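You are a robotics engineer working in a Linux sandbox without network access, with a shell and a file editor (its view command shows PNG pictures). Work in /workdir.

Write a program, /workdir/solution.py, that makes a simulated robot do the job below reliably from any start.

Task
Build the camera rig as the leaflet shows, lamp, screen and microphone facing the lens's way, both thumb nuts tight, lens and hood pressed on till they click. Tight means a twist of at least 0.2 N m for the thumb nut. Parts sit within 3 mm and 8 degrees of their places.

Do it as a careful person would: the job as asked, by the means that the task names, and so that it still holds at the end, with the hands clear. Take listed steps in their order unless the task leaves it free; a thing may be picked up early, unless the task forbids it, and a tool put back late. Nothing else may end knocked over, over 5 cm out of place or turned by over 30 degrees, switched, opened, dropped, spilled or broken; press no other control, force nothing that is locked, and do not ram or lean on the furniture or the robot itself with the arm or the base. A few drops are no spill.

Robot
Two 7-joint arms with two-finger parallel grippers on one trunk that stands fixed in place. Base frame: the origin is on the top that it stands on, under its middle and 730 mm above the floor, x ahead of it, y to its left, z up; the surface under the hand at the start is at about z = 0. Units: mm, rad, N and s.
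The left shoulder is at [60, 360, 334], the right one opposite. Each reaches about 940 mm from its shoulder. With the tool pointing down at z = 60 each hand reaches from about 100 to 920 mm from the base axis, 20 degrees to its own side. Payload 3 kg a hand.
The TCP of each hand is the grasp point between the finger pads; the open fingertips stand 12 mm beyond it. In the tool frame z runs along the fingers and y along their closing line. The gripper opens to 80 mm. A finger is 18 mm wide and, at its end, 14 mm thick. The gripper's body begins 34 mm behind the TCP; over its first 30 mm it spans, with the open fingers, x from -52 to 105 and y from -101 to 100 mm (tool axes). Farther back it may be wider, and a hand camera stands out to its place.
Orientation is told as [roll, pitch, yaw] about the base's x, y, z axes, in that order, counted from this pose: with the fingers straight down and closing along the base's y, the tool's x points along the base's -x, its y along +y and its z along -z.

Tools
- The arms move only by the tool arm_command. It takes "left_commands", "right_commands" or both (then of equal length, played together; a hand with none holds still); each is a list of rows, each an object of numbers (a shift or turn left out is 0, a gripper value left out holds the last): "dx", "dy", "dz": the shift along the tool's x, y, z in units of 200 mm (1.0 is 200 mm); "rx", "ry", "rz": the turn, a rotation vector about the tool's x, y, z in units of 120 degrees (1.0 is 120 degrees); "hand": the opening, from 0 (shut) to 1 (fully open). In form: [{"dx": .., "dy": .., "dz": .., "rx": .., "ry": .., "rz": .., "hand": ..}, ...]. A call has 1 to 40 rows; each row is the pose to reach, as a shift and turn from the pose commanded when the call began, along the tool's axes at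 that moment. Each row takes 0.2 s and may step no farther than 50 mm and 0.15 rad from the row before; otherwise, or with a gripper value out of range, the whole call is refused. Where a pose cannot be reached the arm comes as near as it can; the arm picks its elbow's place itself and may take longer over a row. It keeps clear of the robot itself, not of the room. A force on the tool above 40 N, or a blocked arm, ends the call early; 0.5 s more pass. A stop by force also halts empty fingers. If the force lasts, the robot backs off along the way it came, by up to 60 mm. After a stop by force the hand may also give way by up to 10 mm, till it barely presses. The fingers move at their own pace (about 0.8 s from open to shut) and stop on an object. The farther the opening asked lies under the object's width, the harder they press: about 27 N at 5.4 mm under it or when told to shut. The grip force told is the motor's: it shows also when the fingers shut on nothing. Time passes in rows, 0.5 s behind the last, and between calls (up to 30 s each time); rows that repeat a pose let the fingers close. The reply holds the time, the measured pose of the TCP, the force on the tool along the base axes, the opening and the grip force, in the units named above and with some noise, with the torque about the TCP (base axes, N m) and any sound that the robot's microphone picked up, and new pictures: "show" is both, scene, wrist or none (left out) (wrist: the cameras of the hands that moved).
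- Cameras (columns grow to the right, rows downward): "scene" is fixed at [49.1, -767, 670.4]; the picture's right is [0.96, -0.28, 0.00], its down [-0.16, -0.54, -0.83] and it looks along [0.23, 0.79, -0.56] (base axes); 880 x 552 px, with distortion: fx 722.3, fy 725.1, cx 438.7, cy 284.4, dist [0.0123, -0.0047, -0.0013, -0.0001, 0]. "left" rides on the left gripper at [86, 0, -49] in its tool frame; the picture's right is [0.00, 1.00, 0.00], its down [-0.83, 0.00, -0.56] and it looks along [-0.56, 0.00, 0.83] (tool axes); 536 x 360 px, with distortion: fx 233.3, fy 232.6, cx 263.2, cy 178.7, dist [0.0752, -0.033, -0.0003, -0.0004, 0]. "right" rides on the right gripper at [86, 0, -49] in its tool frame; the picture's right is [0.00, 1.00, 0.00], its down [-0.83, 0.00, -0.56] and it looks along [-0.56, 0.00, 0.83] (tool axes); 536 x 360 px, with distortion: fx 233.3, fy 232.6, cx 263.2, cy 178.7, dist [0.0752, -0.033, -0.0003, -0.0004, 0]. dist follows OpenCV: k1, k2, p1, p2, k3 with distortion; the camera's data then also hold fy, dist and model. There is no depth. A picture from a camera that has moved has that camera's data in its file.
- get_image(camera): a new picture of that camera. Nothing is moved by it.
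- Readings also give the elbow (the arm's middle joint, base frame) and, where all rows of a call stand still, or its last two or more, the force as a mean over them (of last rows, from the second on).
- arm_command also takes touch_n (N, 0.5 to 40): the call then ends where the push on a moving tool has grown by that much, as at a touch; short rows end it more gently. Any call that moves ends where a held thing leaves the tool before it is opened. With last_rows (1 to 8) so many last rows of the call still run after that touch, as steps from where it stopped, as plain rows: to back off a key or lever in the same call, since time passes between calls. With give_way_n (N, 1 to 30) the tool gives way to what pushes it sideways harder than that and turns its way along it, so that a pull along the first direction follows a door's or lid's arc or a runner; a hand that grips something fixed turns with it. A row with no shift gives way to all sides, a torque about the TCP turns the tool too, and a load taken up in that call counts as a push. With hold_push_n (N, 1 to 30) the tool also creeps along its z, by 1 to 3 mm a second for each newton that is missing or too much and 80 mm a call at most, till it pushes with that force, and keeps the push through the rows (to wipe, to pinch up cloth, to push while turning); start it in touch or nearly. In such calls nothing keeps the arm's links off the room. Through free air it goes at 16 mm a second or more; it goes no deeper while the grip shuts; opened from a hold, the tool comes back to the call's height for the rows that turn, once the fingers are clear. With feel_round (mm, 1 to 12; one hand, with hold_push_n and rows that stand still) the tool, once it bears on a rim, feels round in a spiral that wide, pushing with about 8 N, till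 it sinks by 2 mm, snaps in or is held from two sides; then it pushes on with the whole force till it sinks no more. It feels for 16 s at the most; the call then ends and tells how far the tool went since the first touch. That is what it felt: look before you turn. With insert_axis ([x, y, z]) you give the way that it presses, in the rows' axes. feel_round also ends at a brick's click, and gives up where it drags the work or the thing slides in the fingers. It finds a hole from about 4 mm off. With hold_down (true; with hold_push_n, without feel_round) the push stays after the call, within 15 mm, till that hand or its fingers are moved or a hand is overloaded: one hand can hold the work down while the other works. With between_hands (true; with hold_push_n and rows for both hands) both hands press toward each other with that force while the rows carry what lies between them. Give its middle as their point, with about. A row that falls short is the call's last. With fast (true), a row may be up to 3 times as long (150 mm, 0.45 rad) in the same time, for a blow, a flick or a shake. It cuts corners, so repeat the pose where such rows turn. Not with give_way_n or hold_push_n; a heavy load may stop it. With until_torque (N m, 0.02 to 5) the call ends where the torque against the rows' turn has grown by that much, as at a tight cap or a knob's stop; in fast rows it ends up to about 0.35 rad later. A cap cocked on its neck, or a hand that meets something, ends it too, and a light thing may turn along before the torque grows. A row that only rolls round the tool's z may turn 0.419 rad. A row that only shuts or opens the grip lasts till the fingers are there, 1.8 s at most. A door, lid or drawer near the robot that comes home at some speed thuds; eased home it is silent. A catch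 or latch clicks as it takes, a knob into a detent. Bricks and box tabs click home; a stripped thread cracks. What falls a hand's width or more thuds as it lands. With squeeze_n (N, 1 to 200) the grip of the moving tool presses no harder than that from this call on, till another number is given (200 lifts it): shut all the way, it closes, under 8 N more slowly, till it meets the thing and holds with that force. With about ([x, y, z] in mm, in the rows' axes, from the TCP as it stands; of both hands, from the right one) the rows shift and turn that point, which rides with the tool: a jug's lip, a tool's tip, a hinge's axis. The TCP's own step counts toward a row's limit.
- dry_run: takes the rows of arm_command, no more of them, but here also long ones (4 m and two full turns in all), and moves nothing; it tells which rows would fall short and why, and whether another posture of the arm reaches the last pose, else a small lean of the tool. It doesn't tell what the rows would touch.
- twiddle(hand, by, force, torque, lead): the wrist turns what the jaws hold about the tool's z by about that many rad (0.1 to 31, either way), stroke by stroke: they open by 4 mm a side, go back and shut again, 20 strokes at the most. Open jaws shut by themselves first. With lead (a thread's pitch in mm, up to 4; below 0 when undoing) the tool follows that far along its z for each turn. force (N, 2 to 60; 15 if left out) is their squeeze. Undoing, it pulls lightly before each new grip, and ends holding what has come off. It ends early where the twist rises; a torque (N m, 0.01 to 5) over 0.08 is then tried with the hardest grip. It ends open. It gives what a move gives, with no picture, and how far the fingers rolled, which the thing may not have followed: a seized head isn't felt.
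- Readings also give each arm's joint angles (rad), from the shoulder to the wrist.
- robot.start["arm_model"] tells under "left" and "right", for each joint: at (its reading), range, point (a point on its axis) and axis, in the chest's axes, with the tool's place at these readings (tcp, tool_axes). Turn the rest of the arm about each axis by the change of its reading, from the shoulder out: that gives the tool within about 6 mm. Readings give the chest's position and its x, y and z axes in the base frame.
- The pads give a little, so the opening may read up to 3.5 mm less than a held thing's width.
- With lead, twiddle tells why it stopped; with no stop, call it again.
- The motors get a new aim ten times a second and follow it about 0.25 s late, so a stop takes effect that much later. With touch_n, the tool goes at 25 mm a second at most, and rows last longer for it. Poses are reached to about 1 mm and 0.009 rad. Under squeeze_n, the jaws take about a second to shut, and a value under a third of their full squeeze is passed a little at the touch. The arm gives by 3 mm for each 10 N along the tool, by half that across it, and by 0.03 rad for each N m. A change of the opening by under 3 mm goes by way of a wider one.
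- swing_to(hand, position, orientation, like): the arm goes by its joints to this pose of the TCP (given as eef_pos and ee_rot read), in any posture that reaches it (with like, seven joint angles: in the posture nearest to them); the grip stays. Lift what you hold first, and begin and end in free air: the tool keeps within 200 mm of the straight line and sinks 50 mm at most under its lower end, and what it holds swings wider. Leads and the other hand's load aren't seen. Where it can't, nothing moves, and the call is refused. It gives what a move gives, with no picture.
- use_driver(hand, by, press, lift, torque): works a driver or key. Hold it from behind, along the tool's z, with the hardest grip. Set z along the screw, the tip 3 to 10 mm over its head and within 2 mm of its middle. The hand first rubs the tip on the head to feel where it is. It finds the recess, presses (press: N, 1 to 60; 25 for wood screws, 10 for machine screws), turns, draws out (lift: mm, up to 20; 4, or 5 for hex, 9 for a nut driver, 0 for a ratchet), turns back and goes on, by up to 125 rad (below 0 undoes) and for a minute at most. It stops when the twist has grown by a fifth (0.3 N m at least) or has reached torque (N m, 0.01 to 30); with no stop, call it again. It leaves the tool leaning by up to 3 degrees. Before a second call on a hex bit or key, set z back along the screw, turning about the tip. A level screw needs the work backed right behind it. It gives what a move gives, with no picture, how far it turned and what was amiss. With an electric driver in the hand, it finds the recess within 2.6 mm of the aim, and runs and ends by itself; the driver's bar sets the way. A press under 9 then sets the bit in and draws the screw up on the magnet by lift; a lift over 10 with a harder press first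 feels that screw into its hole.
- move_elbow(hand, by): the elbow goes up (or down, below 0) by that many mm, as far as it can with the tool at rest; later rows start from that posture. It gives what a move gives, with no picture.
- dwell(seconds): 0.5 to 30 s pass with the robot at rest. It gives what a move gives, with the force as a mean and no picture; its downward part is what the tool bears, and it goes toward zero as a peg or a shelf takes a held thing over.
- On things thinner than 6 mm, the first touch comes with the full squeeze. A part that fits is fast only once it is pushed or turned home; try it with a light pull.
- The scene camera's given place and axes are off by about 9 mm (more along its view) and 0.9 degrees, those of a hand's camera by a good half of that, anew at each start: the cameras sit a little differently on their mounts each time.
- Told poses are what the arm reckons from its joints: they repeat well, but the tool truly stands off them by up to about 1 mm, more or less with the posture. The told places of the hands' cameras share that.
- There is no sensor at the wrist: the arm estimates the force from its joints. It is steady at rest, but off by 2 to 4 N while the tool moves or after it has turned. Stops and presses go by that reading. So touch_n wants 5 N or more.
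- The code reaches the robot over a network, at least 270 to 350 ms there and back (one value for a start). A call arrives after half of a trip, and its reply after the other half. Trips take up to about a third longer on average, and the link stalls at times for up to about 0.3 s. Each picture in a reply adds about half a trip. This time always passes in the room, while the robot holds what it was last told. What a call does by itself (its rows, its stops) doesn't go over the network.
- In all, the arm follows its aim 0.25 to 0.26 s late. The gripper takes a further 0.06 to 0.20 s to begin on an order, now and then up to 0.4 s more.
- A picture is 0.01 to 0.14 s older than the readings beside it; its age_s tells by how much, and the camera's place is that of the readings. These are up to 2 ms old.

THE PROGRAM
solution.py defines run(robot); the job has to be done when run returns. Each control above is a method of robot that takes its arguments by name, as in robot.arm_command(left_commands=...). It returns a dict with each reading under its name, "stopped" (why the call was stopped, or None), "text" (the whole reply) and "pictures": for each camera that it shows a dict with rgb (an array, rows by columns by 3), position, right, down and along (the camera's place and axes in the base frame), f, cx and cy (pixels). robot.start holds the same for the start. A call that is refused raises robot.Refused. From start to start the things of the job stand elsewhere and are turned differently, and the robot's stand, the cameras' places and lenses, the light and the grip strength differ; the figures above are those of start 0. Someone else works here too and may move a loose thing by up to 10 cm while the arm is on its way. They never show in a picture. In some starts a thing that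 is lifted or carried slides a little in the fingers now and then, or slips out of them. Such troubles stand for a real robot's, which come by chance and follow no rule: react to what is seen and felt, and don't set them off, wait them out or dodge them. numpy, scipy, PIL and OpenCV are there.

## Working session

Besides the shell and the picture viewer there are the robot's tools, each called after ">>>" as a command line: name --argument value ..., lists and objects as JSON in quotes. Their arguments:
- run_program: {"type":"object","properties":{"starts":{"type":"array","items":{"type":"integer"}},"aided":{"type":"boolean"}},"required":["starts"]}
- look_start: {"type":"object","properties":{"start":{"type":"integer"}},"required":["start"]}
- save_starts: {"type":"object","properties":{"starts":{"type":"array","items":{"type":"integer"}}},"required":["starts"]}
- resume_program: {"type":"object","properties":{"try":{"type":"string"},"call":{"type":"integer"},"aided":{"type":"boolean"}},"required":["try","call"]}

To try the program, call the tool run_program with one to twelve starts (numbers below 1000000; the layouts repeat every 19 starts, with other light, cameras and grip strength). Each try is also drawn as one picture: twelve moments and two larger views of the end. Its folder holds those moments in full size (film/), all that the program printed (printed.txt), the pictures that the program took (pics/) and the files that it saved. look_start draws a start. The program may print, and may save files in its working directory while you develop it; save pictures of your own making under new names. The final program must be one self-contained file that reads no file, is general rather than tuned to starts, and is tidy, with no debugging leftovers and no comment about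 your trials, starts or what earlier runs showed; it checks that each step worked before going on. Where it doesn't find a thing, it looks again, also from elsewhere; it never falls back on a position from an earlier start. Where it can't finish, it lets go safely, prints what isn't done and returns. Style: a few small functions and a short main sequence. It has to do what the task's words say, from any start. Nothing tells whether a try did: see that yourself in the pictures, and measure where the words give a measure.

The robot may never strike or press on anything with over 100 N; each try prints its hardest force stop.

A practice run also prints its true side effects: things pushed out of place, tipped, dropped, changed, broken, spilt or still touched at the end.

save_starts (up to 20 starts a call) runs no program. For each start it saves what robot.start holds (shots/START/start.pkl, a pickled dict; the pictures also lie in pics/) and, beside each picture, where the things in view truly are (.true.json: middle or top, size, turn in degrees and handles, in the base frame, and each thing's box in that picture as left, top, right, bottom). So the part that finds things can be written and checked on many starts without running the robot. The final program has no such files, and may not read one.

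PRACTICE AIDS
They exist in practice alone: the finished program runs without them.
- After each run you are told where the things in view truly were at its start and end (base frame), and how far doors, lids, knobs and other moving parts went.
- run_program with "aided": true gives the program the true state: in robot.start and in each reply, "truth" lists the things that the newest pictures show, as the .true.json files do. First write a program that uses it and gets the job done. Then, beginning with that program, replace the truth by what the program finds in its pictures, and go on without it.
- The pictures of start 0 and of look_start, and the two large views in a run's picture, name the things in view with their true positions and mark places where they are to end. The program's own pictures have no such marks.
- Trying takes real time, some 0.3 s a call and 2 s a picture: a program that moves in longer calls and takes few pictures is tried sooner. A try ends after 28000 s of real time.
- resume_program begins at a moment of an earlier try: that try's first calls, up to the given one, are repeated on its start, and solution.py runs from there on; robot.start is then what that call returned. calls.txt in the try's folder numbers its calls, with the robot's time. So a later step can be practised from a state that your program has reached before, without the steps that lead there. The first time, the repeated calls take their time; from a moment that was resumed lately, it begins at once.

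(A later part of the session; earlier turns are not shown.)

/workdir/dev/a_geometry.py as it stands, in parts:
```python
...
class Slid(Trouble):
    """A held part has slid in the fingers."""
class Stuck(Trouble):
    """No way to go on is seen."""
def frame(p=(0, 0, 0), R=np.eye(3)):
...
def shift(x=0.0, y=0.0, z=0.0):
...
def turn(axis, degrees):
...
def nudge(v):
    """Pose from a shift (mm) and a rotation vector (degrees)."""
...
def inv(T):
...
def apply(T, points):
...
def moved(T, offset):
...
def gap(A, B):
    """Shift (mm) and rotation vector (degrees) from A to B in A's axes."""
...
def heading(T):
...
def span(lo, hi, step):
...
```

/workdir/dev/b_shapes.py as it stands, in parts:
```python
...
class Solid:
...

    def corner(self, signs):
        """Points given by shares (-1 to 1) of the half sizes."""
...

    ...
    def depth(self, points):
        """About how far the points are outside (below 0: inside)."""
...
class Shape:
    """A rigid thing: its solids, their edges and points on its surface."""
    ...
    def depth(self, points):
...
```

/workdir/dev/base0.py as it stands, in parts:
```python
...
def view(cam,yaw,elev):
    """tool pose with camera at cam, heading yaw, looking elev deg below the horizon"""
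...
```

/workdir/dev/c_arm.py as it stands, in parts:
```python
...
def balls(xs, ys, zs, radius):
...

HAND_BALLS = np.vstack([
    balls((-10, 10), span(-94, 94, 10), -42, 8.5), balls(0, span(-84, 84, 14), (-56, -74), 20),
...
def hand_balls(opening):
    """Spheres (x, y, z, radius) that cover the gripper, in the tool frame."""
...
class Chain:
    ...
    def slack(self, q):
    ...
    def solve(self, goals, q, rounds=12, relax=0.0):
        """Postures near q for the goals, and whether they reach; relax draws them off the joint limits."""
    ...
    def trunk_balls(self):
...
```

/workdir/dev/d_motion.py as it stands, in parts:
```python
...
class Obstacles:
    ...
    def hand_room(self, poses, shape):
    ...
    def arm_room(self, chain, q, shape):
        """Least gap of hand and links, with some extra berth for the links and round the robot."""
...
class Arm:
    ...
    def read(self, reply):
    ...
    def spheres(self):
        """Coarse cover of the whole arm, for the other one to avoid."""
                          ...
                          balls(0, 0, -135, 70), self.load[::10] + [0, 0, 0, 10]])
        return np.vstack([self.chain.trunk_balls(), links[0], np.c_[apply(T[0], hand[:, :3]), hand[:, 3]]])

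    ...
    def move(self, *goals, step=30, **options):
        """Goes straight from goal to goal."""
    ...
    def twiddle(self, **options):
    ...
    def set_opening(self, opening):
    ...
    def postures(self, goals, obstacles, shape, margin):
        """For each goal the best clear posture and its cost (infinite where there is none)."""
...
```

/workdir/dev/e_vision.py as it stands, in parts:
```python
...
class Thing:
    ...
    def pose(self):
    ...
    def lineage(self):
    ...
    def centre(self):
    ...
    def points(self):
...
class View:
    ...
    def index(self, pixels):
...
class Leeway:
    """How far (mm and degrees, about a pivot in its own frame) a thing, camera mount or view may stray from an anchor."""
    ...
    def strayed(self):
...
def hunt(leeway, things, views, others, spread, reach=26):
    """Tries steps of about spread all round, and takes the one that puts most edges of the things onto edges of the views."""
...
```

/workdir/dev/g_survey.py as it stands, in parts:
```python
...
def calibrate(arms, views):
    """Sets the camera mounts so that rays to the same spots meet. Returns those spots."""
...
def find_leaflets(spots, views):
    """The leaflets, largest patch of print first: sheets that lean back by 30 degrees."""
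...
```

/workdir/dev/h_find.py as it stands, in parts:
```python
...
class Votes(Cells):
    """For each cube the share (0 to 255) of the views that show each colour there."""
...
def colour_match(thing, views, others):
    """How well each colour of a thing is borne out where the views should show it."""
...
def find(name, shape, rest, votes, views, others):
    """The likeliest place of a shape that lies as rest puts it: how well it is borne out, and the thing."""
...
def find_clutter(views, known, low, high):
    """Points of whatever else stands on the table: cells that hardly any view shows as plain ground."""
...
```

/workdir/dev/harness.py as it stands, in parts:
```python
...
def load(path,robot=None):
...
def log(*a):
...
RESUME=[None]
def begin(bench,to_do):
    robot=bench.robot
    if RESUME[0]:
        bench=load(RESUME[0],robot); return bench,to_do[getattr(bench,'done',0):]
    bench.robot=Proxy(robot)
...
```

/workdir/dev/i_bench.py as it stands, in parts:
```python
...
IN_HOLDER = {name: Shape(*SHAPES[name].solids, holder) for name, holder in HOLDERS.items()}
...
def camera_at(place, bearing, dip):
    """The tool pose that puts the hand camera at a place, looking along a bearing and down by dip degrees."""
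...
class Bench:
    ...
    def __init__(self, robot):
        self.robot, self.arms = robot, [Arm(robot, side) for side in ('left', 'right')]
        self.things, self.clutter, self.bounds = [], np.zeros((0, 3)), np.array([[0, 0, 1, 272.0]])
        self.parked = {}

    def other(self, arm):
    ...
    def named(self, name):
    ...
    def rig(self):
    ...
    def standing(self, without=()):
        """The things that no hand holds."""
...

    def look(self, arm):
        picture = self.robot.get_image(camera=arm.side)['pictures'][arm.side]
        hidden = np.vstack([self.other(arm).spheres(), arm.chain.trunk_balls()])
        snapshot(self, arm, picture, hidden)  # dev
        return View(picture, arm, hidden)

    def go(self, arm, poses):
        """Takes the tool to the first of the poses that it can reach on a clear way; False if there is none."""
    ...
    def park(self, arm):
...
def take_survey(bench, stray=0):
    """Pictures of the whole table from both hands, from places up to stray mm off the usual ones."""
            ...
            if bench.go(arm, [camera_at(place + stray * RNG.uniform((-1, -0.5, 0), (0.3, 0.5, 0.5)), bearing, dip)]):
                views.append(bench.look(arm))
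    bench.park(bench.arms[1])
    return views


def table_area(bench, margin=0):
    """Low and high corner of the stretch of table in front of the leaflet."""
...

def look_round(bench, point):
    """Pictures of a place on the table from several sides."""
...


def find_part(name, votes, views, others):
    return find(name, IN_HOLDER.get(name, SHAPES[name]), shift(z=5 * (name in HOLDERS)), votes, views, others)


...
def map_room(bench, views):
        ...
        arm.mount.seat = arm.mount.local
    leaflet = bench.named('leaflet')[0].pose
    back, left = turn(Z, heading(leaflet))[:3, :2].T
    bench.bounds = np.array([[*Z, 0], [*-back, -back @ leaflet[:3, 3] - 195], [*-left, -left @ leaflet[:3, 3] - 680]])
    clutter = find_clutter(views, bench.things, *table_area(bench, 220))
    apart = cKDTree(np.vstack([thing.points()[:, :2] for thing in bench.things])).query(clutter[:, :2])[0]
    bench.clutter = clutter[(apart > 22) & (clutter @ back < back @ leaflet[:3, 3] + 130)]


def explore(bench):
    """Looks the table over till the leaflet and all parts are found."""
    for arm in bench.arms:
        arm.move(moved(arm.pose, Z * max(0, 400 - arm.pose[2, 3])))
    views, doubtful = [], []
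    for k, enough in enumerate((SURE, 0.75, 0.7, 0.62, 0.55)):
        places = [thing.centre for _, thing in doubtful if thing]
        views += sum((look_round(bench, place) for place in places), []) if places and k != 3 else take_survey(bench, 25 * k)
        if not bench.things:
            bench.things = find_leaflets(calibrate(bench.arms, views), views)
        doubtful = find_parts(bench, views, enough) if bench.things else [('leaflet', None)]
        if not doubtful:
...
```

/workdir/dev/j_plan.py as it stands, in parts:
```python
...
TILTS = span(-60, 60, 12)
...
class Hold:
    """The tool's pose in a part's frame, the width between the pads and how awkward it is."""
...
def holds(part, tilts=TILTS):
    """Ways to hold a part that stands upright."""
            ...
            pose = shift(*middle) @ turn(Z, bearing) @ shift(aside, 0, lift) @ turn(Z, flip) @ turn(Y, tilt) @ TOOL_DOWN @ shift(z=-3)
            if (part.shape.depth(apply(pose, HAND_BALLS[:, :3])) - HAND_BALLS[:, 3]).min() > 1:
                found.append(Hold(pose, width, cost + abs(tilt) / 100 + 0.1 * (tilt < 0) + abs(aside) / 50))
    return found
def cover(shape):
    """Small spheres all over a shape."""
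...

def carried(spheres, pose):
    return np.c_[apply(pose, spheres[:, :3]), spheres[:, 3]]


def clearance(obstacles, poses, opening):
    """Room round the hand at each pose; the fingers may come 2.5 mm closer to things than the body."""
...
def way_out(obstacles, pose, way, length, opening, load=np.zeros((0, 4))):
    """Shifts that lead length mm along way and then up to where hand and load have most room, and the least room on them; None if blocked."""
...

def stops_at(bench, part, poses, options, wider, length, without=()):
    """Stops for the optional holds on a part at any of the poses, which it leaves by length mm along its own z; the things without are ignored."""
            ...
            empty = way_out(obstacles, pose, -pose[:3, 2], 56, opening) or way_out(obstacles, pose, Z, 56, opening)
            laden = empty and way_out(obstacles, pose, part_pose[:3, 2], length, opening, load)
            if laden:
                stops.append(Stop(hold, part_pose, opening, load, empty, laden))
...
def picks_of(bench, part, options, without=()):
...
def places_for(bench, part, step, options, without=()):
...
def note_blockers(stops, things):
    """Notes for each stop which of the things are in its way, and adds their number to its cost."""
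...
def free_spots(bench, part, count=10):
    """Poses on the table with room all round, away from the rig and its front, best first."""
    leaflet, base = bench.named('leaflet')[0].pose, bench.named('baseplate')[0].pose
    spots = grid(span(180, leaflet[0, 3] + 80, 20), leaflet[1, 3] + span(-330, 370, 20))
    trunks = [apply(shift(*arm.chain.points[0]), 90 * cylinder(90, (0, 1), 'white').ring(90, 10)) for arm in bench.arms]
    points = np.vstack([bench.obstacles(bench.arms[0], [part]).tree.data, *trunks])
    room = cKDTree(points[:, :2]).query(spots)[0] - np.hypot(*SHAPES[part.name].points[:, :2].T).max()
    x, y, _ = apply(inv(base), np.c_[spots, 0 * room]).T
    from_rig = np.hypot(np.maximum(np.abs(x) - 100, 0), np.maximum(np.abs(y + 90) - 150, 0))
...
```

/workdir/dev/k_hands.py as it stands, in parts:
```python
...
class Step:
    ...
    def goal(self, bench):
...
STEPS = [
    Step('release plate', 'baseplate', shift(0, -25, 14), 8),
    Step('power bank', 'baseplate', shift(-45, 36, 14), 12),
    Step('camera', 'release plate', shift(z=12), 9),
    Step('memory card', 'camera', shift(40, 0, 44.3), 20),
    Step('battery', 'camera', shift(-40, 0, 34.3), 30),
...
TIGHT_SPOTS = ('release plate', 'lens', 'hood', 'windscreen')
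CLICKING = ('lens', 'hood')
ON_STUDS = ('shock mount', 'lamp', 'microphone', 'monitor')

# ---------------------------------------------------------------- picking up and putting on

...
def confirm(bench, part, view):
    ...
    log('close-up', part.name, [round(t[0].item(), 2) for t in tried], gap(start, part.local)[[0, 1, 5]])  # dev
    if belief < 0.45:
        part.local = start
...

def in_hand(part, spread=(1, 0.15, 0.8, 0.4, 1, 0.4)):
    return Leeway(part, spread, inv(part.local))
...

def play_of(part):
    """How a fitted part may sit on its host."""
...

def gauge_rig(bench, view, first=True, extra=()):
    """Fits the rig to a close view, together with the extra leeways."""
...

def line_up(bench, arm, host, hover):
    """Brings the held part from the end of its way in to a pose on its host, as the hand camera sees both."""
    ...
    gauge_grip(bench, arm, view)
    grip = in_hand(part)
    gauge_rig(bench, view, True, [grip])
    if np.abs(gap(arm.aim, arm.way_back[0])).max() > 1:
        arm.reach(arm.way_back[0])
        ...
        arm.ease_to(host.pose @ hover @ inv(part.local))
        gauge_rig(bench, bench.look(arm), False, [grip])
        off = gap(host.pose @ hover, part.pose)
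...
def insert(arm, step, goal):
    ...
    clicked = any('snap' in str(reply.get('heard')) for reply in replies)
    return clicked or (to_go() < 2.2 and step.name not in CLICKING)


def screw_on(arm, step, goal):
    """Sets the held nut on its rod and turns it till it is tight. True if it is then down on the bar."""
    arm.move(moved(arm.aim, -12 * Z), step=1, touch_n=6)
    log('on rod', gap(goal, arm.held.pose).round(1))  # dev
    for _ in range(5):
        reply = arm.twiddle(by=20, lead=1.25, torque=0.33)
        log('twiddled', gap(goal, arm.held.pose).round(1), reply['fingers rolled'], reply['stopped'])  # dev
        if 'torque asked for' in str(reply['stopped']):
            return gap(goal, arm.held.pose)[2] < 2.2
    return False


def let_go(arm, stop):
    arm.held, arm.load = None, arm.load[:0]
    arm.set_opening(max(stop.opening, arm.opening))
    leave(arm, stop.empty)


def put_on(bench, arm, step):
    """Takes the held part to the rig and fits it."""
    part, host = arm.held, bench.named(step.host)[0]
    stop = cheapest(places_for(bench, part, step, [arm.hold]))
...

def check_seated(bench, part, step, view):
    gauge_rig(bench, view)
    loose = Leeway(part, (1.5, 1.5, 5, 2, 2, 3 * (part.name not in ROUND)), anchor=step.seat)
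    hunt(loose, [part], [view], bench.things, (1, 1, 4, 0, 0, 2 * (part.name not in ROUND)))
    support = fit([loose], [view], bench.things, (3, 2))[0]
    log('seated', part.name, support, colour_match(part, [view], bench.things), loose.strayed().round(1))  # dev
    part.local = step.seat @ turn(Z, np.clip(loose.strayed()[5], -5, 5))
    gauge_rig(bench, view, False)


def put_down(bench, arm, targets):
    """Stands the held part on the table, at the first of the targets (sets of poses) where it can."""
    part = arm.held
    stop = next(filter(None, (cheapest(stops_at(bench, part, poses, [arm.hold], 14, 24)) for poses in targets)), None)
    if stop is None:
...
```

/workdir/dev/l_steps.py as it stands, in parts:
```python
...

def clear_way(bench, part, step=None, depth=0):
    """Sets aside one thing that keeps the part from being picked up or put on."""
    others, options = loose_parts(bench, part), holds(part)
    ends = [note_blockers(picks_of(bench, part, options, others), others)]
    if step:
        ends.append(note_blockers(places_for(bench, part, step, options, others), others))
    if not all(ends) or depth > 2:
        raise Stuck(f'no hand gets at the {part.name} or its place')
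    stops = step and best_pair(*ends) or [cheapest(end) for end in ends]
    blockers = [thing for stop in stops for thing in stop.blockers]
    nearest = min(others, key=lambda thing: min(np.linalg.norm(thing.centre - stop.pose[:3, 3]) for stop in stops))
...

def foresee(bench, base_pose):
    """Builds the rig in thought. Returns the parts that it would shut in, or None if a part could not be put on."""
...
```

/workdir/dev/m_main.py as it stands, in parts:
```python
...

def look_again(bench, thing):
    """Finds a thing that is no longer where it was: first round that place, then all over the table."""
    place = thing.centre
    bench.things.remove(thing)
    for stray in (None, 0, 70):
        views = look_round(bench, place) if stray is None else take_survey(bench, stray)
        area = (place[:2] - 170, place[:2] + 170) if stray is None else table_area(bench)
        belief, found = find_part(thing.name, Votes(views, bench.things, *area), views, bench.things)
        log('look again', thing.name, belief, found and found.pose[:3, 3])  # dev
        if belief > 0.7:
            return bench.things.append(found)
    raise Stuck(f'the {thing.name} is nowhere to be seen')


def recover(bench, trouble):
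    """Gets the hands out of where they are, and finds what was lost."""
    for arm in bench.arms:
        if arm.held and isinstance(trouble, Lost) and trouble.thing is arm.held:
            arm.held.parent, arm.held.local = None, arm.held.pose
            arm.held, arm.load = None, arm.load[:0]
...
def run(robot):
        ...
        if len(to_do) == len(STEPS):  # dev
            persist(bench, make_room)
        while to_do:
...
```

```bash
cd /workdir/dev; python3 - <<'E'
def sub(f,a,b,n=1):
    s=open(f).read(); assert a in s,(f,a); open(f,'w').write(s.replace(a,b,n))
def between(f,a,b,new):
    s=open(f).read(); i=s.index(a); j=s.index(b,i) if b else len(s); open(f,'w').write(s[:i]+new+s[j:])
# ---- bench
sub('i_bench.py','''        self.things, self.clutter, self.bounds = [], np.zeros((0, 3)), np.array([[0, 0, 1, 272.0]])
''','''        self.things, self.clutter, self.bounds = [], np.zeros((0, 3)), np.array([[*Z, 272]])
''')
sub('i_bench.py','''    def look(self, arm):
        picture = self.robot.get_image(camera=arm.side)['pictures'][arm.side]
        hidden = np.vstack([self.other(arm).spheres(), arm.chain.trunk_balls()])
''','''    def look(self, arm, hide_load=False):
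        picture = self.robot.get_image(camera=arm.side)['pictures'][arm.side]
        hidden = np.vstack([self.other(arm).spheres(), arm.chain.trunk_balls(), carried(arm.load + [0, 0, 0, 5], arm.pose)[:hide_load * len(arm.load)]])
''')
between('i_bench.py','def look_round(','def find_part(','''def look_round(bench, point, nearest=270):
    """Pictures of a place from several sides."""
    views = []
    for arm in sorted(bench.arms, key=lambda arm: abs(np.linalg.norm((point - arm.chain.points[0])[:2]) - 480) + 150 * bool(arm.held)):
        if len(views) < 3:
            bench.park(bench.other(arm))
            facing = np.degrees(np.arctan2(*(point - arm.chain.points[0])[1::-1]))
            for bearing, dip in ((-75, 50), (0, 45), (0, 85), (75, 50)):
                sight = (turn(Z, facing + bearing) @ turn(Y, dip))[:3, 0]
                if bench.go(arm, [camera_at(point - (nearest + more) * sight, facing + bearing, dip) for more in (0, 60, 130, 200)]):
                    views.append(bench.look(arm, hide_load=True))
    return views


''')
sub('i_bench.py','''    leaflet = bench.named('leaflet')[0].pose
    back, left = turn(Z, heading(leaflet))[:3, :2].T
    bench.bounds = np.array([[*Z, 0], [*-back, -back @ leaflet[:3, 3] - 195], [*-left, -left @ leaflet[:3, 3] - 680]])
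    clutter = find_clutter(views, bench.things, *table_area(bench, 220))
    apart = cKDTree(np.vstack([thing.points()[:, :2] for thing in bench.things])).query(clutter[:, :2])[0]
    bench.clutter = clutter[(apart > 22) & (clutter @ back < back @ leaflet[:3, 3] + 130)]
''','''    clutter = find_clutter(views, bench.things, *table_area(bench, 220))
    apart = cKDTree(np.vstack([thing.points()[:, :2] for thing in bench.things])).query(clutter[:, :2])[0]
    bench.clutter = clutter[(apart > 22) & (clutter @ bench.bounds[1, :3] - bench.bounds[1, 3] > 65)]
    bench.bounds[0, 3] = 0


def find_walls(bench, views):
    """Finds the leaflets, and from the first one the walls behind the table and at its left."""
    bench.things = find_leaflets(calibrate(bench.arms, views), views)
    for leaflet in bench.things[:1]:
        inward = -turn(Z, heading(leaflet.pose))[:2, :2].T @ np.eye(2, 3)
        bench.bounds = np.vstack([bench.bounds, np.c_[inward, inward @ leaflet.pose[:3, 3] - (195, 680)]])
''')
sub('i_bench.py','''            bench.things = find_leaflets(calibrate(bench.arms, views), views)
''','''            find_walls(bench, views)
''')
sub('i_bench.py','''    return find(name, IN_HOLDER.get(name, SHAPES[name]), shift(z=5 * (name in HOLDERS)), votes, views, others)
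''','''    return find(name, IN_HOLDER.get(name, SHAPES[name]), shift(z=5 * (name in HOLDERS)), votes, views, others)
''')
s=open('j_plan.py').read(); blk='''def carried(spheres, pose):
    return np.c_[apply(pose, spheres[:, :3]), spheres[:, 3]]


'''
assert blk in s; open('j_plan.py','w').write(s.replace(blk,''))
sub('c_arm.py','HAND_BALLS = np.vstack([',blk+'HAND_BALLS = np.vstack([')
sub('d_motion.py','''np.c_[apply(T[0], hand[:, :3]), hand[:, 3]]])''','''carried(hand, T[0])])''')
sub('b_shapes.py','''    def corner(self, signs):''','''    def placed(self, pose):
        other = copy.copy(self)
        other.place, other.hull = pose @ self.place, apply(pose, self.hull)
        return other

    def corner(self, signs):''')
# ---- hands
sub('k_hands.py','    if belief < 0.45:','    if belief < 0.55:')
between('k_hands.py','def in_hand(','def play_of(','''def slipped(arm):
    """The held part's pose in the tool's frame, as far as the pads let it differ from the hold."""
    return nudge(gap(np.eye(4), arm.held.local @ arm.hold.pose) * [1, 0, 1, 0, 1, 0]) @ inv(arm.hold.pose)


def in_hand(arm):
    return Leeway(arm.held, (1, 0.15, 0.8, 0.4, 1, 0.4), inv(slipped(arm)), slipped(arm))


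def gauge_grip(bench, arm, view):
    """Fits the held part to a view; if it has slid in the fingers, notes the new hold."""
    part, start, tried = arm.held, arm.held.local, []
    for spread, reach in ((1.5, 16), (6, 40), (12, 60)):
        part.local = start
        hunt(in_hand(arm), [part], [view], bench.things, spread * np.array([1, 0.1, 1, 0, 1.4, 0]), reach)
        belief = fit([in_hand(arm)], [view], bench.things, (4, 2))[0] + 0.6 * colour_match(part, [view], bench.things)
        tried.append((belief - 0.15 if tried else max(belief, 0.45), part.local))
        if belief > 0.9:
            break
    part.local = max(tried, key=lambda t: t[0])[1]
    slid = gap(inv(slipped(arm)), arm.hold.pose)
    log('grip', [round(float(t[0]), 2) for t in tried], slid[[0, 2, 4]])  # dev
    if np.abs(slid).max() > 3.5:
        arm.hold, arm.load = Hold(inv(slipped(arm)), arm.hold.width), carried(cover(part.shape), part.local)
        raise Slid(f'the {part.name} has slid in the fingers')


''')
between('k_hands.py','def gauge_rig(','def line_up(','''def gauge_rig(bench, views, spread=3, extra=()):
    """Fits the rig, which may be about spread mm off, to close views, together with the extra leeways."""
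    base, *fitted = sorted(bench.rig(), key=lambda thing: len(thing.lineage()))
    start = shift(*base.pose[:2, 3]) @ turn(Z, heading(base.pose))
    stand = Leeway(base, (3 + spread, 3 + spread, 0.6, 0.1, 0.1, 1 + spread / 3), anchor=start)
    if spread:
        hunt(stand, bench.rig(), views, bench.things, (spread, spread, 0.5, 0, 0, spread / 3), 20 + 2 * spread)
    mounts = [Leeway(mount, (0.8, 0.8, 0.8, 0.15, 0.15, 0.15), anchor=mount.seat) for mount in {view.mount for view in views}]
    support = fit([stand, *map(play_of, fitted), *extra, *mounts], views, bench.things, (4, 2, 2))
    log('rig', support.round(2), 'base', stand.strayed().round(1), 'mount', mounts[0].strayed().round(1), *[e.strayed().round(1) for e in extra])  # dev
    if support[:1 + len(fitted)].max() < 0.5:
        for mount in mounts:
            mount.item.local = mount.anchor
        raise Lost(base)


''')
sub('k_hands.py','''    grip = in_hand(part)
    gauge_rig(bench, view, True, [grip])
''','''    grip = in_hand(arm)
    gauge_rig(bench, [view], 3, [grip])
''')
sub('k_hands.py',"gauge_rig(bench, bench.look(arm), False, [grip])","gauge_rig(bench, [bench.look(arm)], 0, [grip])")
sub('k_hands.py',"    return clicked or (to_go() < 2.2 and step.name not in CLICKING)","    return clicked or (to_go() < min(step.depth / 2 - 0.5, 4.5) and step.name not in CLICKING)")
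between('k_hands.py','def screw_on(','def let_go(','''def screw_on(arm, step, goal):
    """Sets the held nut on its rod and turns it till it is tight. True if it went all the way down; if not, it is held again, off the thread."""
    arm.move(moved(arm.aim, -12 * Z), step=1, touch_n=6)
    start, turned, travel = arm.aim[:3, 3], 0, 7.8
    log('on rod', gap(goal, arm.held.pose).round(1))  # dev
    for _ in range(5):
        reply = arm.twiddle(by=16, lead=PITCH, torque=0.35)
        turned += reply['fingers rolled']
        sunk = min(travel, turned * PITCH / (2 * np.pi))
        log('twiddled', arm.pose[:3, 3] - start, sunk, reply['fingers rolled'], reply['stopped'])  # dev
        arm.reach(frame(start - sunk * Z, arm.aim[:3, :3]))
        if 'torque asked for' in str(reply['stopped']):
            if sunk > travel - 1.5:
                return True
            break
    arm.twiddle(by=-min(31, turned + 6), lead=-PITCH)
    arm.set_opening(0)
    return False


''')
sub('k_hands.py',"ON_STUDS = ('shock mount', 'lamp', 'microphone', 'monitor')\n","ON_STUDS = ('shock mount', 'lamp', 'microphone', 'monitor')\nPITCH = 1.25\n")
between('k_hands.py','def check_seated(','def put_down(','''def check_seated(bench, part, step, view):
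    gauge_rig(bench, [view])
    tried = []
    for rise in (0, step.depth / 2, step.depth):
        part.local = step.seat @ shift(z=rise)
        loose = Leeway(part, (1, 1, 0.7, 0.5, 0.5, 3 * (part.name not in ROUND)))
        hunt(loose, [part], [view], bench.things, (1, 1, 1, 0, 0, 2 * (part.name not in ROUND)))
        tried.append((fit([loose], [view], bench.things, (3, 2))[0], colour_match(part, [view], bench.things), loose.strayed()))
    log('seated', part.name, *[f'{a:.2f}+{b:.2f}' for a, b, _ in tried], tried[0][2].round(1))  # dev
    part.local = step.seat @ turn(Z, np.clip(tried[0][2][5], -5, 5))
    gauge_rig(bench, [view], 0)


''')
# ---- steps
sub('l_steps.py','''def clear_way(bench, part, step=None, depth=0):
    """Sets aside one thing that keeps the part from being picked up or put on."""
    others, options = loose_parts(bench, part), holds(part)
    ends = [note_blockers(picks_of(bench, part, options, others), others)]
    if step:
        ends.append(note_blockers(places_for(bench, part, step, options, others), others))
    if not all(ends) or depth > 2:
''','''def clear_way(bench, part, step=None, depth=0):
    """Moves one thing that keeps the part from being picked up or put on."""
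    others, options = loose_parts(bench, part), holds(part)
    ends = [note_blockers(picks_of(bench, part, options, others), others)]
    if step:
        ends.append(note_blockers(places_for(bench, part, step, options, others), others))
    if step and not ends[1]:
        return tow_rig(bench, step)
    if not all(ends) or depth > 2:
''')
between('l_steps.py','def foresee(',None,'''def imagined(bench, base_pose):
    """A copy of the bench to think with, the rig at another pose."""
    trial, twins = copy.copy(bench), {thing: copy.copy(thing) for thing in bench.things}
    trial.things = list(twins.values())
    for twin in trial.things:
        twin.parent = twins.get(twin.parent, twin.parent)
    trial.named('baseplate')[0].local = base_pose
    return trial


def built_in_thought(trial, steps):
    """Gives each step with the loose parts for it; then one of them counts as fitted."""
    for step in steps:
        parts = [part for part in trial.named(step.name) if part.parent is None]
        yield step, parts
        parts[0].parent, parts[0].local, parts[0].shape = trial.named(step.host)[0], step.seat, SHAPES[step.name]


def rescue_parts(bench):
    """Sets aside the parts that no hand could get at once the rig has grown beside them."""
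    base = bench.named('baseplate')[0]
    trial, shut_in = imagined(bench, base.pose), {}
    for _, parts in built_in_thought(trial, STEPS):
        for part in parts:
            if part.name not in HOLDERS and np.linalg.norm(part.centre - base.centre) < 220 and not picks_of(trial, part, holds(part), loose_parts(trial)):
                shut_in[bench.things[trial.things.index(part)]] = True
    log('##### shut in', [part.name for part in shut_in])  # dev
    for part in shut_in:
        set_aside(bench, part)


# ---------------------------------------------------------------- towing the rig, which is too heavy to carry

POST = np.array([55, 38, 0])


def trail(pose, bearing, length):
    """Poses of the baseplate as its post is drawn along a bearing and its far corner drags behind."""
    post, yaw, poses = apply(pose, POST), heading(pose), []
    for _ in range(0, length + 1, 5):
        poses.append(shift(*post[:2]) @ turn(Z, yaw) @ shift(*-POST))
        post = post + 5 * turn(Z, bearing)[:3, 0]
        yaw += np.degrees(5 / 160 * np.sin(np.radians(bearing - yaw) - np.arctan2(POST[1], POST[0])))
    return np.array(poses)


def tow_routes(bench, step):
    """Trails that end where the step and the later ones have room, with the loose parts in their way; the easiest first."""
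    base, loose, routes = bench.named('baseplate')[0], loose_parts(bench), []
    fixed = bench.obstacles(bench.arms[0], loose + bench.rig())
    body = np.vstack([carried(cover(thing.shape)[::3], inv(base.pose) @ thing.pose) for thing in bench.rig()] + [balls(span(-100, 100, 7), (-60, 60), 8, 1)])
    body, front = body[body[:, 2] > 7], balls(span(-40, 40, 20), span(-170, -70, 20), (50, 110), 5)
    for aside, length in itertools.product(span(-75, 75, 15), (40, 70, 100, 130, 160)):
        poses = trail(base.pose, heading(base.pose) + 35 + aside, length)
        rooms = fixed.hand_room(poses[::2], body)
        trunks = [np.linalg.norm(poses[-1, :2, 3] - arm.chain.points[0][:2]) for arm in bench.arms]
        if (rooms > np.minimum(rooms[0] - 2, 6)).all() and min(trunks) > 260:
            swept = cKDTree(apply(poses[::2], body[:, :3]).reshape(-1, 3))
            blockers = [part for part in loose if swept.query(part.points()[::5], distance_upper_bound=14)[0].min() < 14]
            routes.append((len(blockers) + length / 100 + abs(aside) / 150 - fixed.hand_room(poses[-1:], front)[0] / 8, poses, blockers))
    for _, poses, blockers in sorted(routes, key=lambda route: route[0])[:20]:
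        trial = imagined(bench, poses[-1])
        if all(places_for(trial, parts[0], later, holds(parts[0]), loose_parts(trial))
               for later, parts in built_in_thought(trial, STEPS[STEPS.index(step):]) if later is step or later.name in TIGHT_SPOTS):
            yield poses, blockers


def tow_stop(bench, poses):
    """The best stop at the post from which the arm can follow the whole trail."""
    base = bench.named('baseplate')[0]
    for stop in sorted(stops_at(bench, base, poses[:1], holds(base, TILTS[3:-3]), 14, 0, lifted=False), key=lambda stop: stop.cost):
        arm, obstacles = stop.arm, bench.obstacles(stop.arm, bench.rig(), parked=True)
        q, ok = arm.chain.solve(poses @ stop.hold.pose, np.tile(stop.postures[0], (len(poses), 1)))
        if ok.all() and arm.chain.slack(q).min() > 0.15 and obstacles.arm_room(arm.chain, q, hand_balls(stop.opening)).min() > 0:
            return stop


def tow(bench, stop, poses):
    """Draws the rig along by its post, pulling up so that the table bears less of it."""
    arm, base = stop.arm, bench.named('baseplate')[0]
    log('===== tow', arm.side, poses[0, :2, 3], heading(poses[0]), poses[-1, :2, 3], heading(poses[-1]))  # dev
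    arm.set_opening(stop.opening)
    enter(bench, stop, False)
    arm.reach(arm.way_back[0])
    gauge_rig(bench, [bench.look(arm)])
    way = base.pose @ inv(poses[0]) @ poses @ stop.hold.pose
    arm.reach(moved(way[0], 0.6 * stop.empty[0]), way[0], step=5, touch_n=9)
    arm.set_opening(0)
    arm.move(*moved(way, 6 * Z), step=5)
    arm.move(moved(arm.aim, (way[0, 2, 3] - arm.aim[2, 3]) * Z))
    end = arm.pose @ inv(stop.hold.pose)
    base.local = shift(*end[:2, 3]) @ turn(Z, heading(end))
    arm.set_opening(stop.opening + 10)
    leave(arm, stop.empty @ (way[0, :3, :3] @ arm.aim[:3, :3].T))
    gauge_rig(bench, [bench.look(arm)] + look_round(bench, base.centre, 220), 12)


def tow_rig(bench, step):
    """Clears a route and tows the rig to where it has room for the step."""
    for poses, blockers in tow_routes(bench, step):
        stop = tow_stop(bench, poses)
        if stop:
            log('##### tow route', [part.name for part in blockers])  # dev
            bench.kept_free = poses
            for part in blockers:
                set_aside(bench, part)
            bench.kept_free = poses[:0]
            return tow(bench, stop, poses)
    raise Stuck(f'the rig has no room for the {step.name}')
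''')
sub('j_plan.py','''def stops_at(bench, part, poses, options, wider, length, without=()):''','''def stops_at(bench, part, poses, options, wider, length, without=(), lifted=True):''')
sub('j_plan.py','''            laden = empty and way_out(obstacles, pose, part_pose[:3, 2], length, opening, load)
''','''            laden = way_out(obstacles, pose, part_pose[:3, 2], length, opening, load) if empty and lifted else empty
''')
sub('j_plan.py','''    leaflet, base = bench.named('leaflet')[0].pose, bench.named('baseplate')[0].pose
    spots''','''    leaflet, bases = bench.named('leaflet')[0].pose, np.vstack([bench.named('baseplate')[0].pose[None], bench.kept_free])
    spots''')
sub('j_plan.py','''    points = np.vstack([bench.obstacles(bench.arms[0], [part]).tree.data, *trunks])''','''    points = np.vstack([bench.obstacles(bench.arms[0], [part]).tree.data, *trunks, *apply(bases, SHAPES['baseplate'].points[::9])])''')
sub('j_plan.py',"apply(inv(base), np.c_[spots, 0 * room]).T","apply(inv(bases[-1]), np.c_[spots, 0 * room]).T")
sub('i_bench.py',"        self.parked = {}\n","        self.parked, self.kept_free = {}, np.zeros((0, 4, 4))\n")
# ---- main
between('m_main.py','def look_again(','def recover(','''def look_again(bench, thing):
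    """Finds a thing, with all that rides on it, that is no longer where it was: first round that place, then all over the table."""
    group = [other for other in bench.things if thing in other.lineage()]
    shape = Shape(*[solid.placed(inv(thing.pose) @ other.pose) for other in group for solid in other.shape.solids])
    others, place = [other for other in bench.standing() if other not in group], thing.centre * [1, 1, 0]
    for stray in (None, 0, 70):
        views = look_round(bench, place, 240 + shape.radius) if stray is None else take_survey(bench, stray)
        area = (place[:2] - 170 - shape.radius, place[:2] + 170 + shape.radius) if stray is None else table_area(bench)
        belief, found = find(thing.name, shape, shift(z=-thing.shape.points[:, 2].min()), Votes(views, others, *area), views, others)
        log('look again', thing.name, belief, found and found.pose[:3, 3])  # dev
        if belief > 0.7:
            thing.local = found.pose
            return
    raise Stuck(f'the {thing.name} is nowhere to be seen')


''')
sub('m_main.py','persist(bench, make_room)','persist(bench, rescue_parts)')
sub('harness.py','''        bench=load(RESUME[0],robot); return''','''        bench=load(RESUME[0],robot); bench.kept_free=np.zeros((0,4,4))
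        from f_parts import SHAPES
        for t in bench.things:
            if t.name in ('thumb nut','release plate'): t.shape=SHAPES[t.name]
        from i_bench import IN_HOLDER
        for t in bench.things:
            if t.name in IN_HOLDER and len(t.shape.solids)==2: t.shape=IN_HOLDER[t.name]
        return''')
E
sed -i 's/views.append(bench.look(arm))\n    bench.park(bench.arms\[1\])/XX/' i_bench.py; python3 - <<'E'
f='/workdir/dev/i_bench.py'; s=open(f).read()
s=s.replace("""                views.append(bench.look(arm))
    bench.park(bench.arms[1])""","""                views.append(bench.look(arm, hide_load=True))
    bench.park(bench.arms[1])"""); open(f,'w').write(s)
E
cat simplan.py; python3 -c "
import sys; sys.path.insert(0,'/workdir/dev')
from m_main import *"
```

```text
"""offline: plan all steps on the saved layouts, teleporting the parts"""
from harness import *
from devlib import *
import l_steps
from l_steps import *
def offline(s):
    b=load(f'/tmp/bench{s}.pkl')
    for a in b.arms: a.shunned=[]
    for t in b.things:
        if t.name in SHAPES: t.shape=IN_HOLDER.get(t.name,SHAPES[t.name])
    if s==14: b.named('microphone')[0].local=[T for n,T in truth_start(s) if n=='microphone'][0]
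    L=b.things[0].pose
    if len(b.named('leaflet'))<2: b.things.append(Thing('leaflet',LEAFLET,moved(L,[-22,-665,0])))
    b.parked={a:a.spheres() for a in b.arms}
    return b
def tag(stop): return f'{stop.arm.side[0]}w{stop.hold.width:.0f}t{np.degrees(np.arcsin(stop.hold.pose[2,0])):.0f}'
out=[]
def pick(b,part,stop): stop.arm.held=part; out.append(f'[{part.name}:{tag(stop)}')
def put_down(b,arm,targets): arm.held.local=targets[0][0]; out.append(f'->{arm.held.local[:2,3].round()}]')
l_steps.pick,l_steps.put_down=pick,put_down
def play(s,upto=99):
    b=offline(s); base=b.named('baseplate')[0]; out.clear(); t0=time.time()
    try: make_room(b)
    except Trouble as e: out.append(f'**ROOM {e}**')
    out.append(f'({time.time()-t0:.0f}s)')
    for step in STEPS[:upto]:
        try:
            part,stop=arrange(b,step)
            if stop.cost>1.6: out.append(f'{step.name[:7]}:{tag(stop)}/{stop.cost:.1f}')
        except Trouble as e: out.append(f'**{step.name}: {e}**'); part=[p for p in b.named(step.name) if p.parent is None][0]
        if part.name in HOLDERS: b.things.append(Thing('holder',Shape(HOLDERS[part.name]),part.pose))
        part.parent,part.local,part.shape=b.named(step.host)[0],step.seat,SHAPES[part.name]
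    print(s,base.pose[:2,3].round(),round(heading(base.pose)),f'{time.time()-t0:.0f}s',' '.join(out),flush=True)
    return b
if __name__=='__main__':
    for s in map(int,sys.argv[1:]): play(s)
```

```bash
cd /workdir/dev; python3 - <<'E'
def sub(f,a,b,n=1):
    s=open(f).read(); assert a in s,(f,a); open(f,'w').write(s.replace(a,b,n))
sub('m_main.py','arm.held.parent, arm.held.local = None, arm.held.pose','arm.held.parent, arm.held.local = None, shift(*arm.held.centre[:2])')
sub('harness.py','''    if RESUME[0]:
        bench=load(RESUME[0],robot);''','''    if robot.start['clock']>0:
        path=min(RESUME,key=lambda p:abs(max(a.reply['clock'] for a in load(p).arms)-robot.start['clock']))
        bench=load(path,robot);''')
sub('simplan.py','l_steps.pick,l_steps.put_down=pick,put_down','''def tow(b,stop,poses):
    b.named('baseplate')[0].local=poses[-1]; out.append(f'[TOW {tag(stop)} {5*len(poses)-5}mm -> {poses[-1,:2,3].round()} {heading(poses[-1]):.0f}]')
l_steps.pick,l_steps.put_down,l_steps.tow=pick,put_down,tow''')
sub('simplan.py','make_room(b)','rescue_parts(b)')
sub('simplan.py','    for a in b.arms: a.shunned=[]\n','    b.kept_free=np.zeros((0,4,4))\n    for a in b.arms: a.shunned=[]\n')
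sub('simplan.py',"        if part.name in HOLDERS: b.things","""        if step.name=='thumb nut':
            ob=b.obstacles(b.arms[0],[part]); h=[h for h in holds(part) if h.pose[2,2]<-.998][0]; r=clearance(ob,step.goal(b)@SPINS@h.pose,42).min()
            if r<3: out.append(f'nut spin room {r:.0f}')
        if part.name in HOLDERS: b.things""")
E
ls /tmp/bench*.pkl | wc -l; (python3 simplan.py 0 15 & python3 simplan.py 5 17; wait) 2>&1 | cut -c1-900
```

```text
19
5 [354.  32.] 109 82s (13s) nut spin room 2 [TOW lw18t-0 100mm -> [354.  32.] 109] **hood: there is no room for the hood**
0 [351.  54.] 124 89s (11s) release:rw70t24/2.1 nut spin room 2 [shock mount:lw24t-0 ->[180. -78.]] [lamp:rw56t12 ->[ 420. -178.]] [TOW rw18t-0 130mm -> [351.  54.] 124] **hood: there is no room for the hood**
17 [335.  93.] 111 102s (17s) [side grip:lw28t36 ->[371. 403.]] nut spin room 2 [TOW rw18t-0 100mm -> [335.  93.] 111] **hood: there is no room for the hood**
15 [330. 322.] 67 104s **ROOM no hand gets at the bridge bar or its place** (12s) [camera:lw53t24 ->[300. -39.]] **bridge bar: no hand gets at the bridge bar or its place** [TOW rw18t12 100mm -> [330. 322.] 67] [thumb nut:rw27t24 ->[180. -39.]] nut spin room 2 **hood: there is no room for the hood** **microphone: no hand gets at the microphone or its place** [monitor:lw20t60 ->[180. 641.]]
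```

```bash
cd /workdir/dev; python3 - <<'E'
def sub(f,a,b,n=1):
    s=open(f).read(); assert a in s,(f,a); open(f,'w').write(s.replace(a,b,n))
sub('j_plan.py','''            if (part.shape.depth(apply(pose, HAND_BALLS[:, :3])) - HAND_BALLS[:, 3]).min() > 1:
''','''            body = carried(HAND_BALLS, pose)
            if (np.minimum(part.shape.depth(body[:, :3]), body[:, 2] - 1.7) - body[:, 3]).min() > 1:
''')
E
cat top.py; cat /tmp/why.py
```

```text
from harness import *
from devlib import *
def top(bench,s=.6,xr=(-60,780),yr=(-850,750)):
    im=np.full((int((xr[1]-xr[0])*s),int((yr[1]-yr[0])*s),3),200,np.uint8); px=lambda p:(int((yr[1]-p[1])*s),int((xr[1]-p[0])*s))
    C=bench.clutter
    for p in C[np.argsort(C[:,2])]: cv2.circle(im,px(p),1,(255,max(0,int(255-p[2]*1.75)),0),-1)
    for t in bench.things:
        for so in t.shape.solids:
            h=cv2.convexHull(np.array([px(p) for p in apply(t.pose,so.hull)])); cv2.fillConvexPoly(im,h,tuple(float(c) for c in COLOURS[so.colour]*160)); cv2.polylines(im,[h],True,(0,0,0))
    for t in bench.things:
        if t.name=='baseplate': cv2.line(im,px(t.pose[:3,3]),px(apply(t.pose,np.array([0,-120,0.]))),(255,0,0),2)
    for y in(360,-360): cv2.circle(im,px((60,y)),int(80*s),(0,0,0))
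    return im
if __name__=='__main__':
    sheet([top(load(f)) for f in sys.argv[1:]],2 if len(sys.argv)>2 else 1)
import sys; sys.path.insert(0,'/workdir/dev')
from simplan import *
import j_plan
def why(b,part,poses,wider,length,without):
    ob=b.obstacles(b.arms[0],[part,*without],parked=True); sp=cover(SHAPES[part.name]); n=[0,0]; stops=[]
    for hold in holds(part):
        op=min(80,hold.width+wider); load=carried(sp,inv(hold.pose))
        for P in poses[clearance(ob,poses@hold.pose,op)>.2]:
            n[0]+=1; pose=P@hold.pose
            e=way_out(ob,pose,-pose[:3,2],56,op) or way_out(ob,pose,Z,56,op); l=e and way_out(ob,pose,P[:3,2],length,op,load)
            if l: stops.append(Stop(hold,P,op,load,e,l))
    print('   fits',n[0],'ways',len(stops),end=' ')
    for arm in b.arms if stops else ():
        o=b.obstacles(arm,[part,*without],parked=True); G=np.array([s.pose for s in stops]); seeds=arm.chain.seeds(G)
        q,ok=arm.chain.solve(np.repeat(G,6,0),seeds.reshape(-1,7),18,.5); ok&=arm.chain.slack(q)>.1; q=q[ok]
        print('|',arm.side,'ik',ok.sum(),end=' ')
        if not len(q): continue
        T,links=arm.chain.link_balls(q); shape=HAND_BALLS[::6]; hand=apply(T,shape[:,:3]); coarse=np.concatenate([links,np.c_[hand,np.tile(shape[:,3:],(len(q),1,1))][:,::5]],1)
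        g=[o.room(hand,shape[:,3]),o.room(links[:,3:,:3],links[0,3:,3])-12]
        for own,oth in ((coarse[:,3:],o.spheres[None]),(coarse[:,12:],arm.chain.trunk_balls()[None]),(coarse[:,12:],links[:,:4])):
            g.append((np.linalg.norm(own[:,:,None,:3]-oth[:,None,:,:3],axis=-1)-own[:,:,None,3]-oth[:,None,:,3]).min((1,2))-10)
        g=np.array(g).T; k=g.min(1).argmax(); print('best gaps(hand,links,other,trunk,self)',g[k].round(),'n ok',(g.min(1)>-8).sum(),'final',len(list(reachable(arm,o,stops))),end=' ')
    print()
if __name__=='__main__':
  for arg in sys.argv[1:]:
    s,name=arg.split(':'); b=offline(int(s))
    for step in STEPS:
        parts=[p for p in b.named(step.name) if p.parent is None]
        if step.name.startswith(name):
            for part in parts:
                print(s,step.name,part.pose[:2,3].round(),round(heading(part.pose))); why(b,part,part.pose@symmetries(part.name),14,24,loose_parts(b))
            print('  place'); why(b,part,step.goal(b)@symmetries(part.name),7,step.depth+14,loose_parts(b))
        part=parts[0]; part.parent,part.local,part.shape=b.named(step.host)[0],step.seat,SHAPES[part.name]
```

```bash
cd /workdir/dev; python3 top.py /tmp/bench15.pkl; (python3 simplan.py 0 17 & python3 /tmp/why.py 15:bridge 15:mic; python3 simplan.py 5; wait) 2>&1 | cut -c1-700
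```

```text
15 bridge bar [211. 408.] 0
   fits 59 ways 59 | left ik 2 best gaps(hand,links,other,trunk,self) [ 30.  13. 471.   7.  27.] n ok 2 final 0 | right ik 178 best gaps(hand,links,other,trunk,self) [ 27.  -4. -34. 388. 354.] n ok 0 final 0 
  place
   fits 96 ways 96 | left ik 159 best gaps(hand,links,other,trunk,self) [ 30.  18. 390.  72.  21.] n ok 132 final 31 | right ik 431 best gaps(hand,links,other,trunk,self) [ 30.  18.  62. 286. 262.] n ok 382 final 79 
15 microphone [619. -25.] 33
   fits 0 ways 0 
  place
   fits 23 ways 23 | left ik 12 best gaps(hand,links,other,trunk,self) [ 28.  18. 455. 124.  92.] n ok 12 final 4 | right ik 75 best gaps(hand,links,other,trunk,self) [ 28.  18.  55. 429. 370.] n ok 52 final 19 
5 [329.  15.] 120 77s (12s) nut spin room 2 [TOW lw18t-0 130mm -> [329.  15.] 120]
0 [325.  53.] 130 84s (10s) release:rw70t24/2.1 nut spin room 2 [shock mount:lw24t-0 ->[180. -78.]] [lamp:rw56t12 ->[ 420. -178.]] [TOW rw18t-0 160mm -> [325.  53.] 130]
17 [311.  76.] 122 85s (15s) [side grip:lw28t36 ->[371. 403.]] nut spin room 2 [TOW rw18t-0 130mm -> [311.  76.] 122]
```

View /workdir/v/a.png

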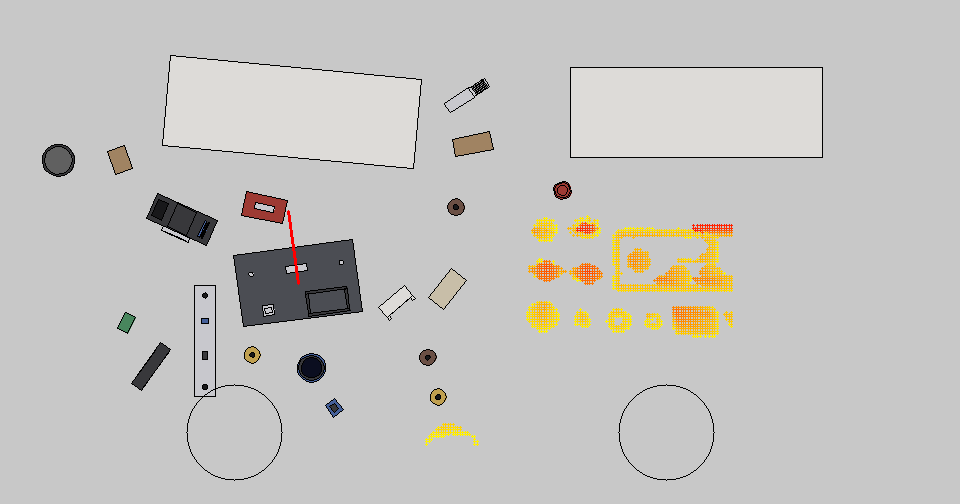

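```bash
cd /workdir; ls runs/016_start10/*.pkl | xargs -n1 basename | tr '\n' ' '; cat > solution.py <<'E'
import sys; sys.path.insert(0,'/workdir/dev')
from harness import *
from m_main import *
RESUME[:]=['/workdir/runs/016_start10/ck_0376_13.pkl']
E
```

```text
ck_0049_0.pkl ck_0049_explored.pkl ck_0067_hover.pkl ck_0072_1.pkl ck_0101_hover.pkl ck_0109_hover.pkl ck_0117_hover.pkl ck_0123_2.pkl ck_0139_hover.pkl ck_0144_3.pkl ck_0159_hover.pkl ck_0165_4.pkl ck_0182_hover.pkl ck_0188_5.pkl ck_0203_hover.pkl ck_0209_6.pkl ck_0225_hover.pkl ck_0231_7.pkl ck_0246_hover.pkl ck_0252_8.pkl ck_0268_hover.pkl ck_0275_9.pkl ck_0307_hover.pkl ck_0314_10.pkl ck_0330_hover.pkl ck_0335_11.pkl ck_0350_hover.pkl ck_0355_12.pkl ck_0370_hover.pkl ck_0376_13.pkl ck_0405_end.pkl 
```

>>> resume_program --try "016_start10" --call 376

```text
start 10: the program ran to its end; ended at 1356 s after 180 calls; force stops 0; side effects: none; picture: runs/017_start10/film.png
truly, at the start (base frame, mm): rig baseplate middle [430.0, -77.0, 69.0], turned -104.0 degrees; release plate middle [565.0, 275.0, 11.0], turned 159.0 degrees; video camera middle [393.0, 118.0, 39.0], turned -66.0 degrees; camera battery middle [236.0, 141.0, 21.0], turned 115.0 degrees; memory card middle [535.0, 205.0, 21.0], turned -123.0 degrees; side grip middle [386.0, -268.0, 45.0], turned 16.0 degrees; side grip middle [323.0, -358.0, 45.0], turned -106.0 degrees; bridge bar middle [236.0, 35.0, 10.0], turned 23.0 degrees; video lamp middle [222.0, -132.0, 26.0], turned 55.0 degrees; amber filter middle [455.0, -260.0, 34.0], turned -104.0 degrees; microphone middle [202.0, -368.0, 18.0], turned 136.0 degrees; windscreen middle [588.0, -433.0, 20.0], turned 2.0 degrees; monitor middle [257.0,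 217.0, 31.0], turned 177.0 degrees; power bank middle [551.0, -363.0, 20.0], turned -97.0 degrees; thumb nut middle [452.0, -448.0, 7.0], turned -34.0 degrees; camera lens middle [484.0, 116.0, 26.0], turned 6.0 degrees
truly, at the end (base frame, mm): rig baseplate middle [428.0, -76.0, 69.0], turned -104.0 degrees; video camera middle [401.0, -69.0, 65.0], turned -104.0 degrees; side grip middle [385.0, -144.0, 59.0], turned 180.0 degrees; bridge bar middle [404.0, -70.0, 115.0], turned -104.0 degrees; video lamp middle [407.0, -46.0, 139.0], turned -105.0 degrees; amber filter middle [398.0, -43.0, 150.0], turned -104.0 degrees; shock mount middle [396.0, -104.0, 130.0], turned 76.0 degrees; microphone middle [393.0, -103.0, 152.0], turned -104.0 degrees; windscreen middle [365.0, -96.0, 160.0], turned -104.0 degrees; monitor middle [451.0, -139.0, 156.0], turned 76.0 degrees; power bank middle [474.0, -42.0, 34.0], turned 76.0 degrees; thumb nut middle [385.0, -144.0, 120.0], turned -76.0 degrees; camera lens middle [356.0, -57.0, 59.0], turned 76.0 degrees; lens hood middle [328.0, -50.0, 59.0], turned -104.0 degrees; diffuser tube middle [327.0, -460.0, 39.0], turned -90.0 degrees; light stick middle [397.0, -458.0, 54.0], turned -90.0 degrees
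the lamp is not where it was; trying again
the left hand cannot get to its place; trying again
the left hand cannot get to its place; trying again
the left hand cannot get to its place; trying again
the microphone has slid in the fingers; trying again
```

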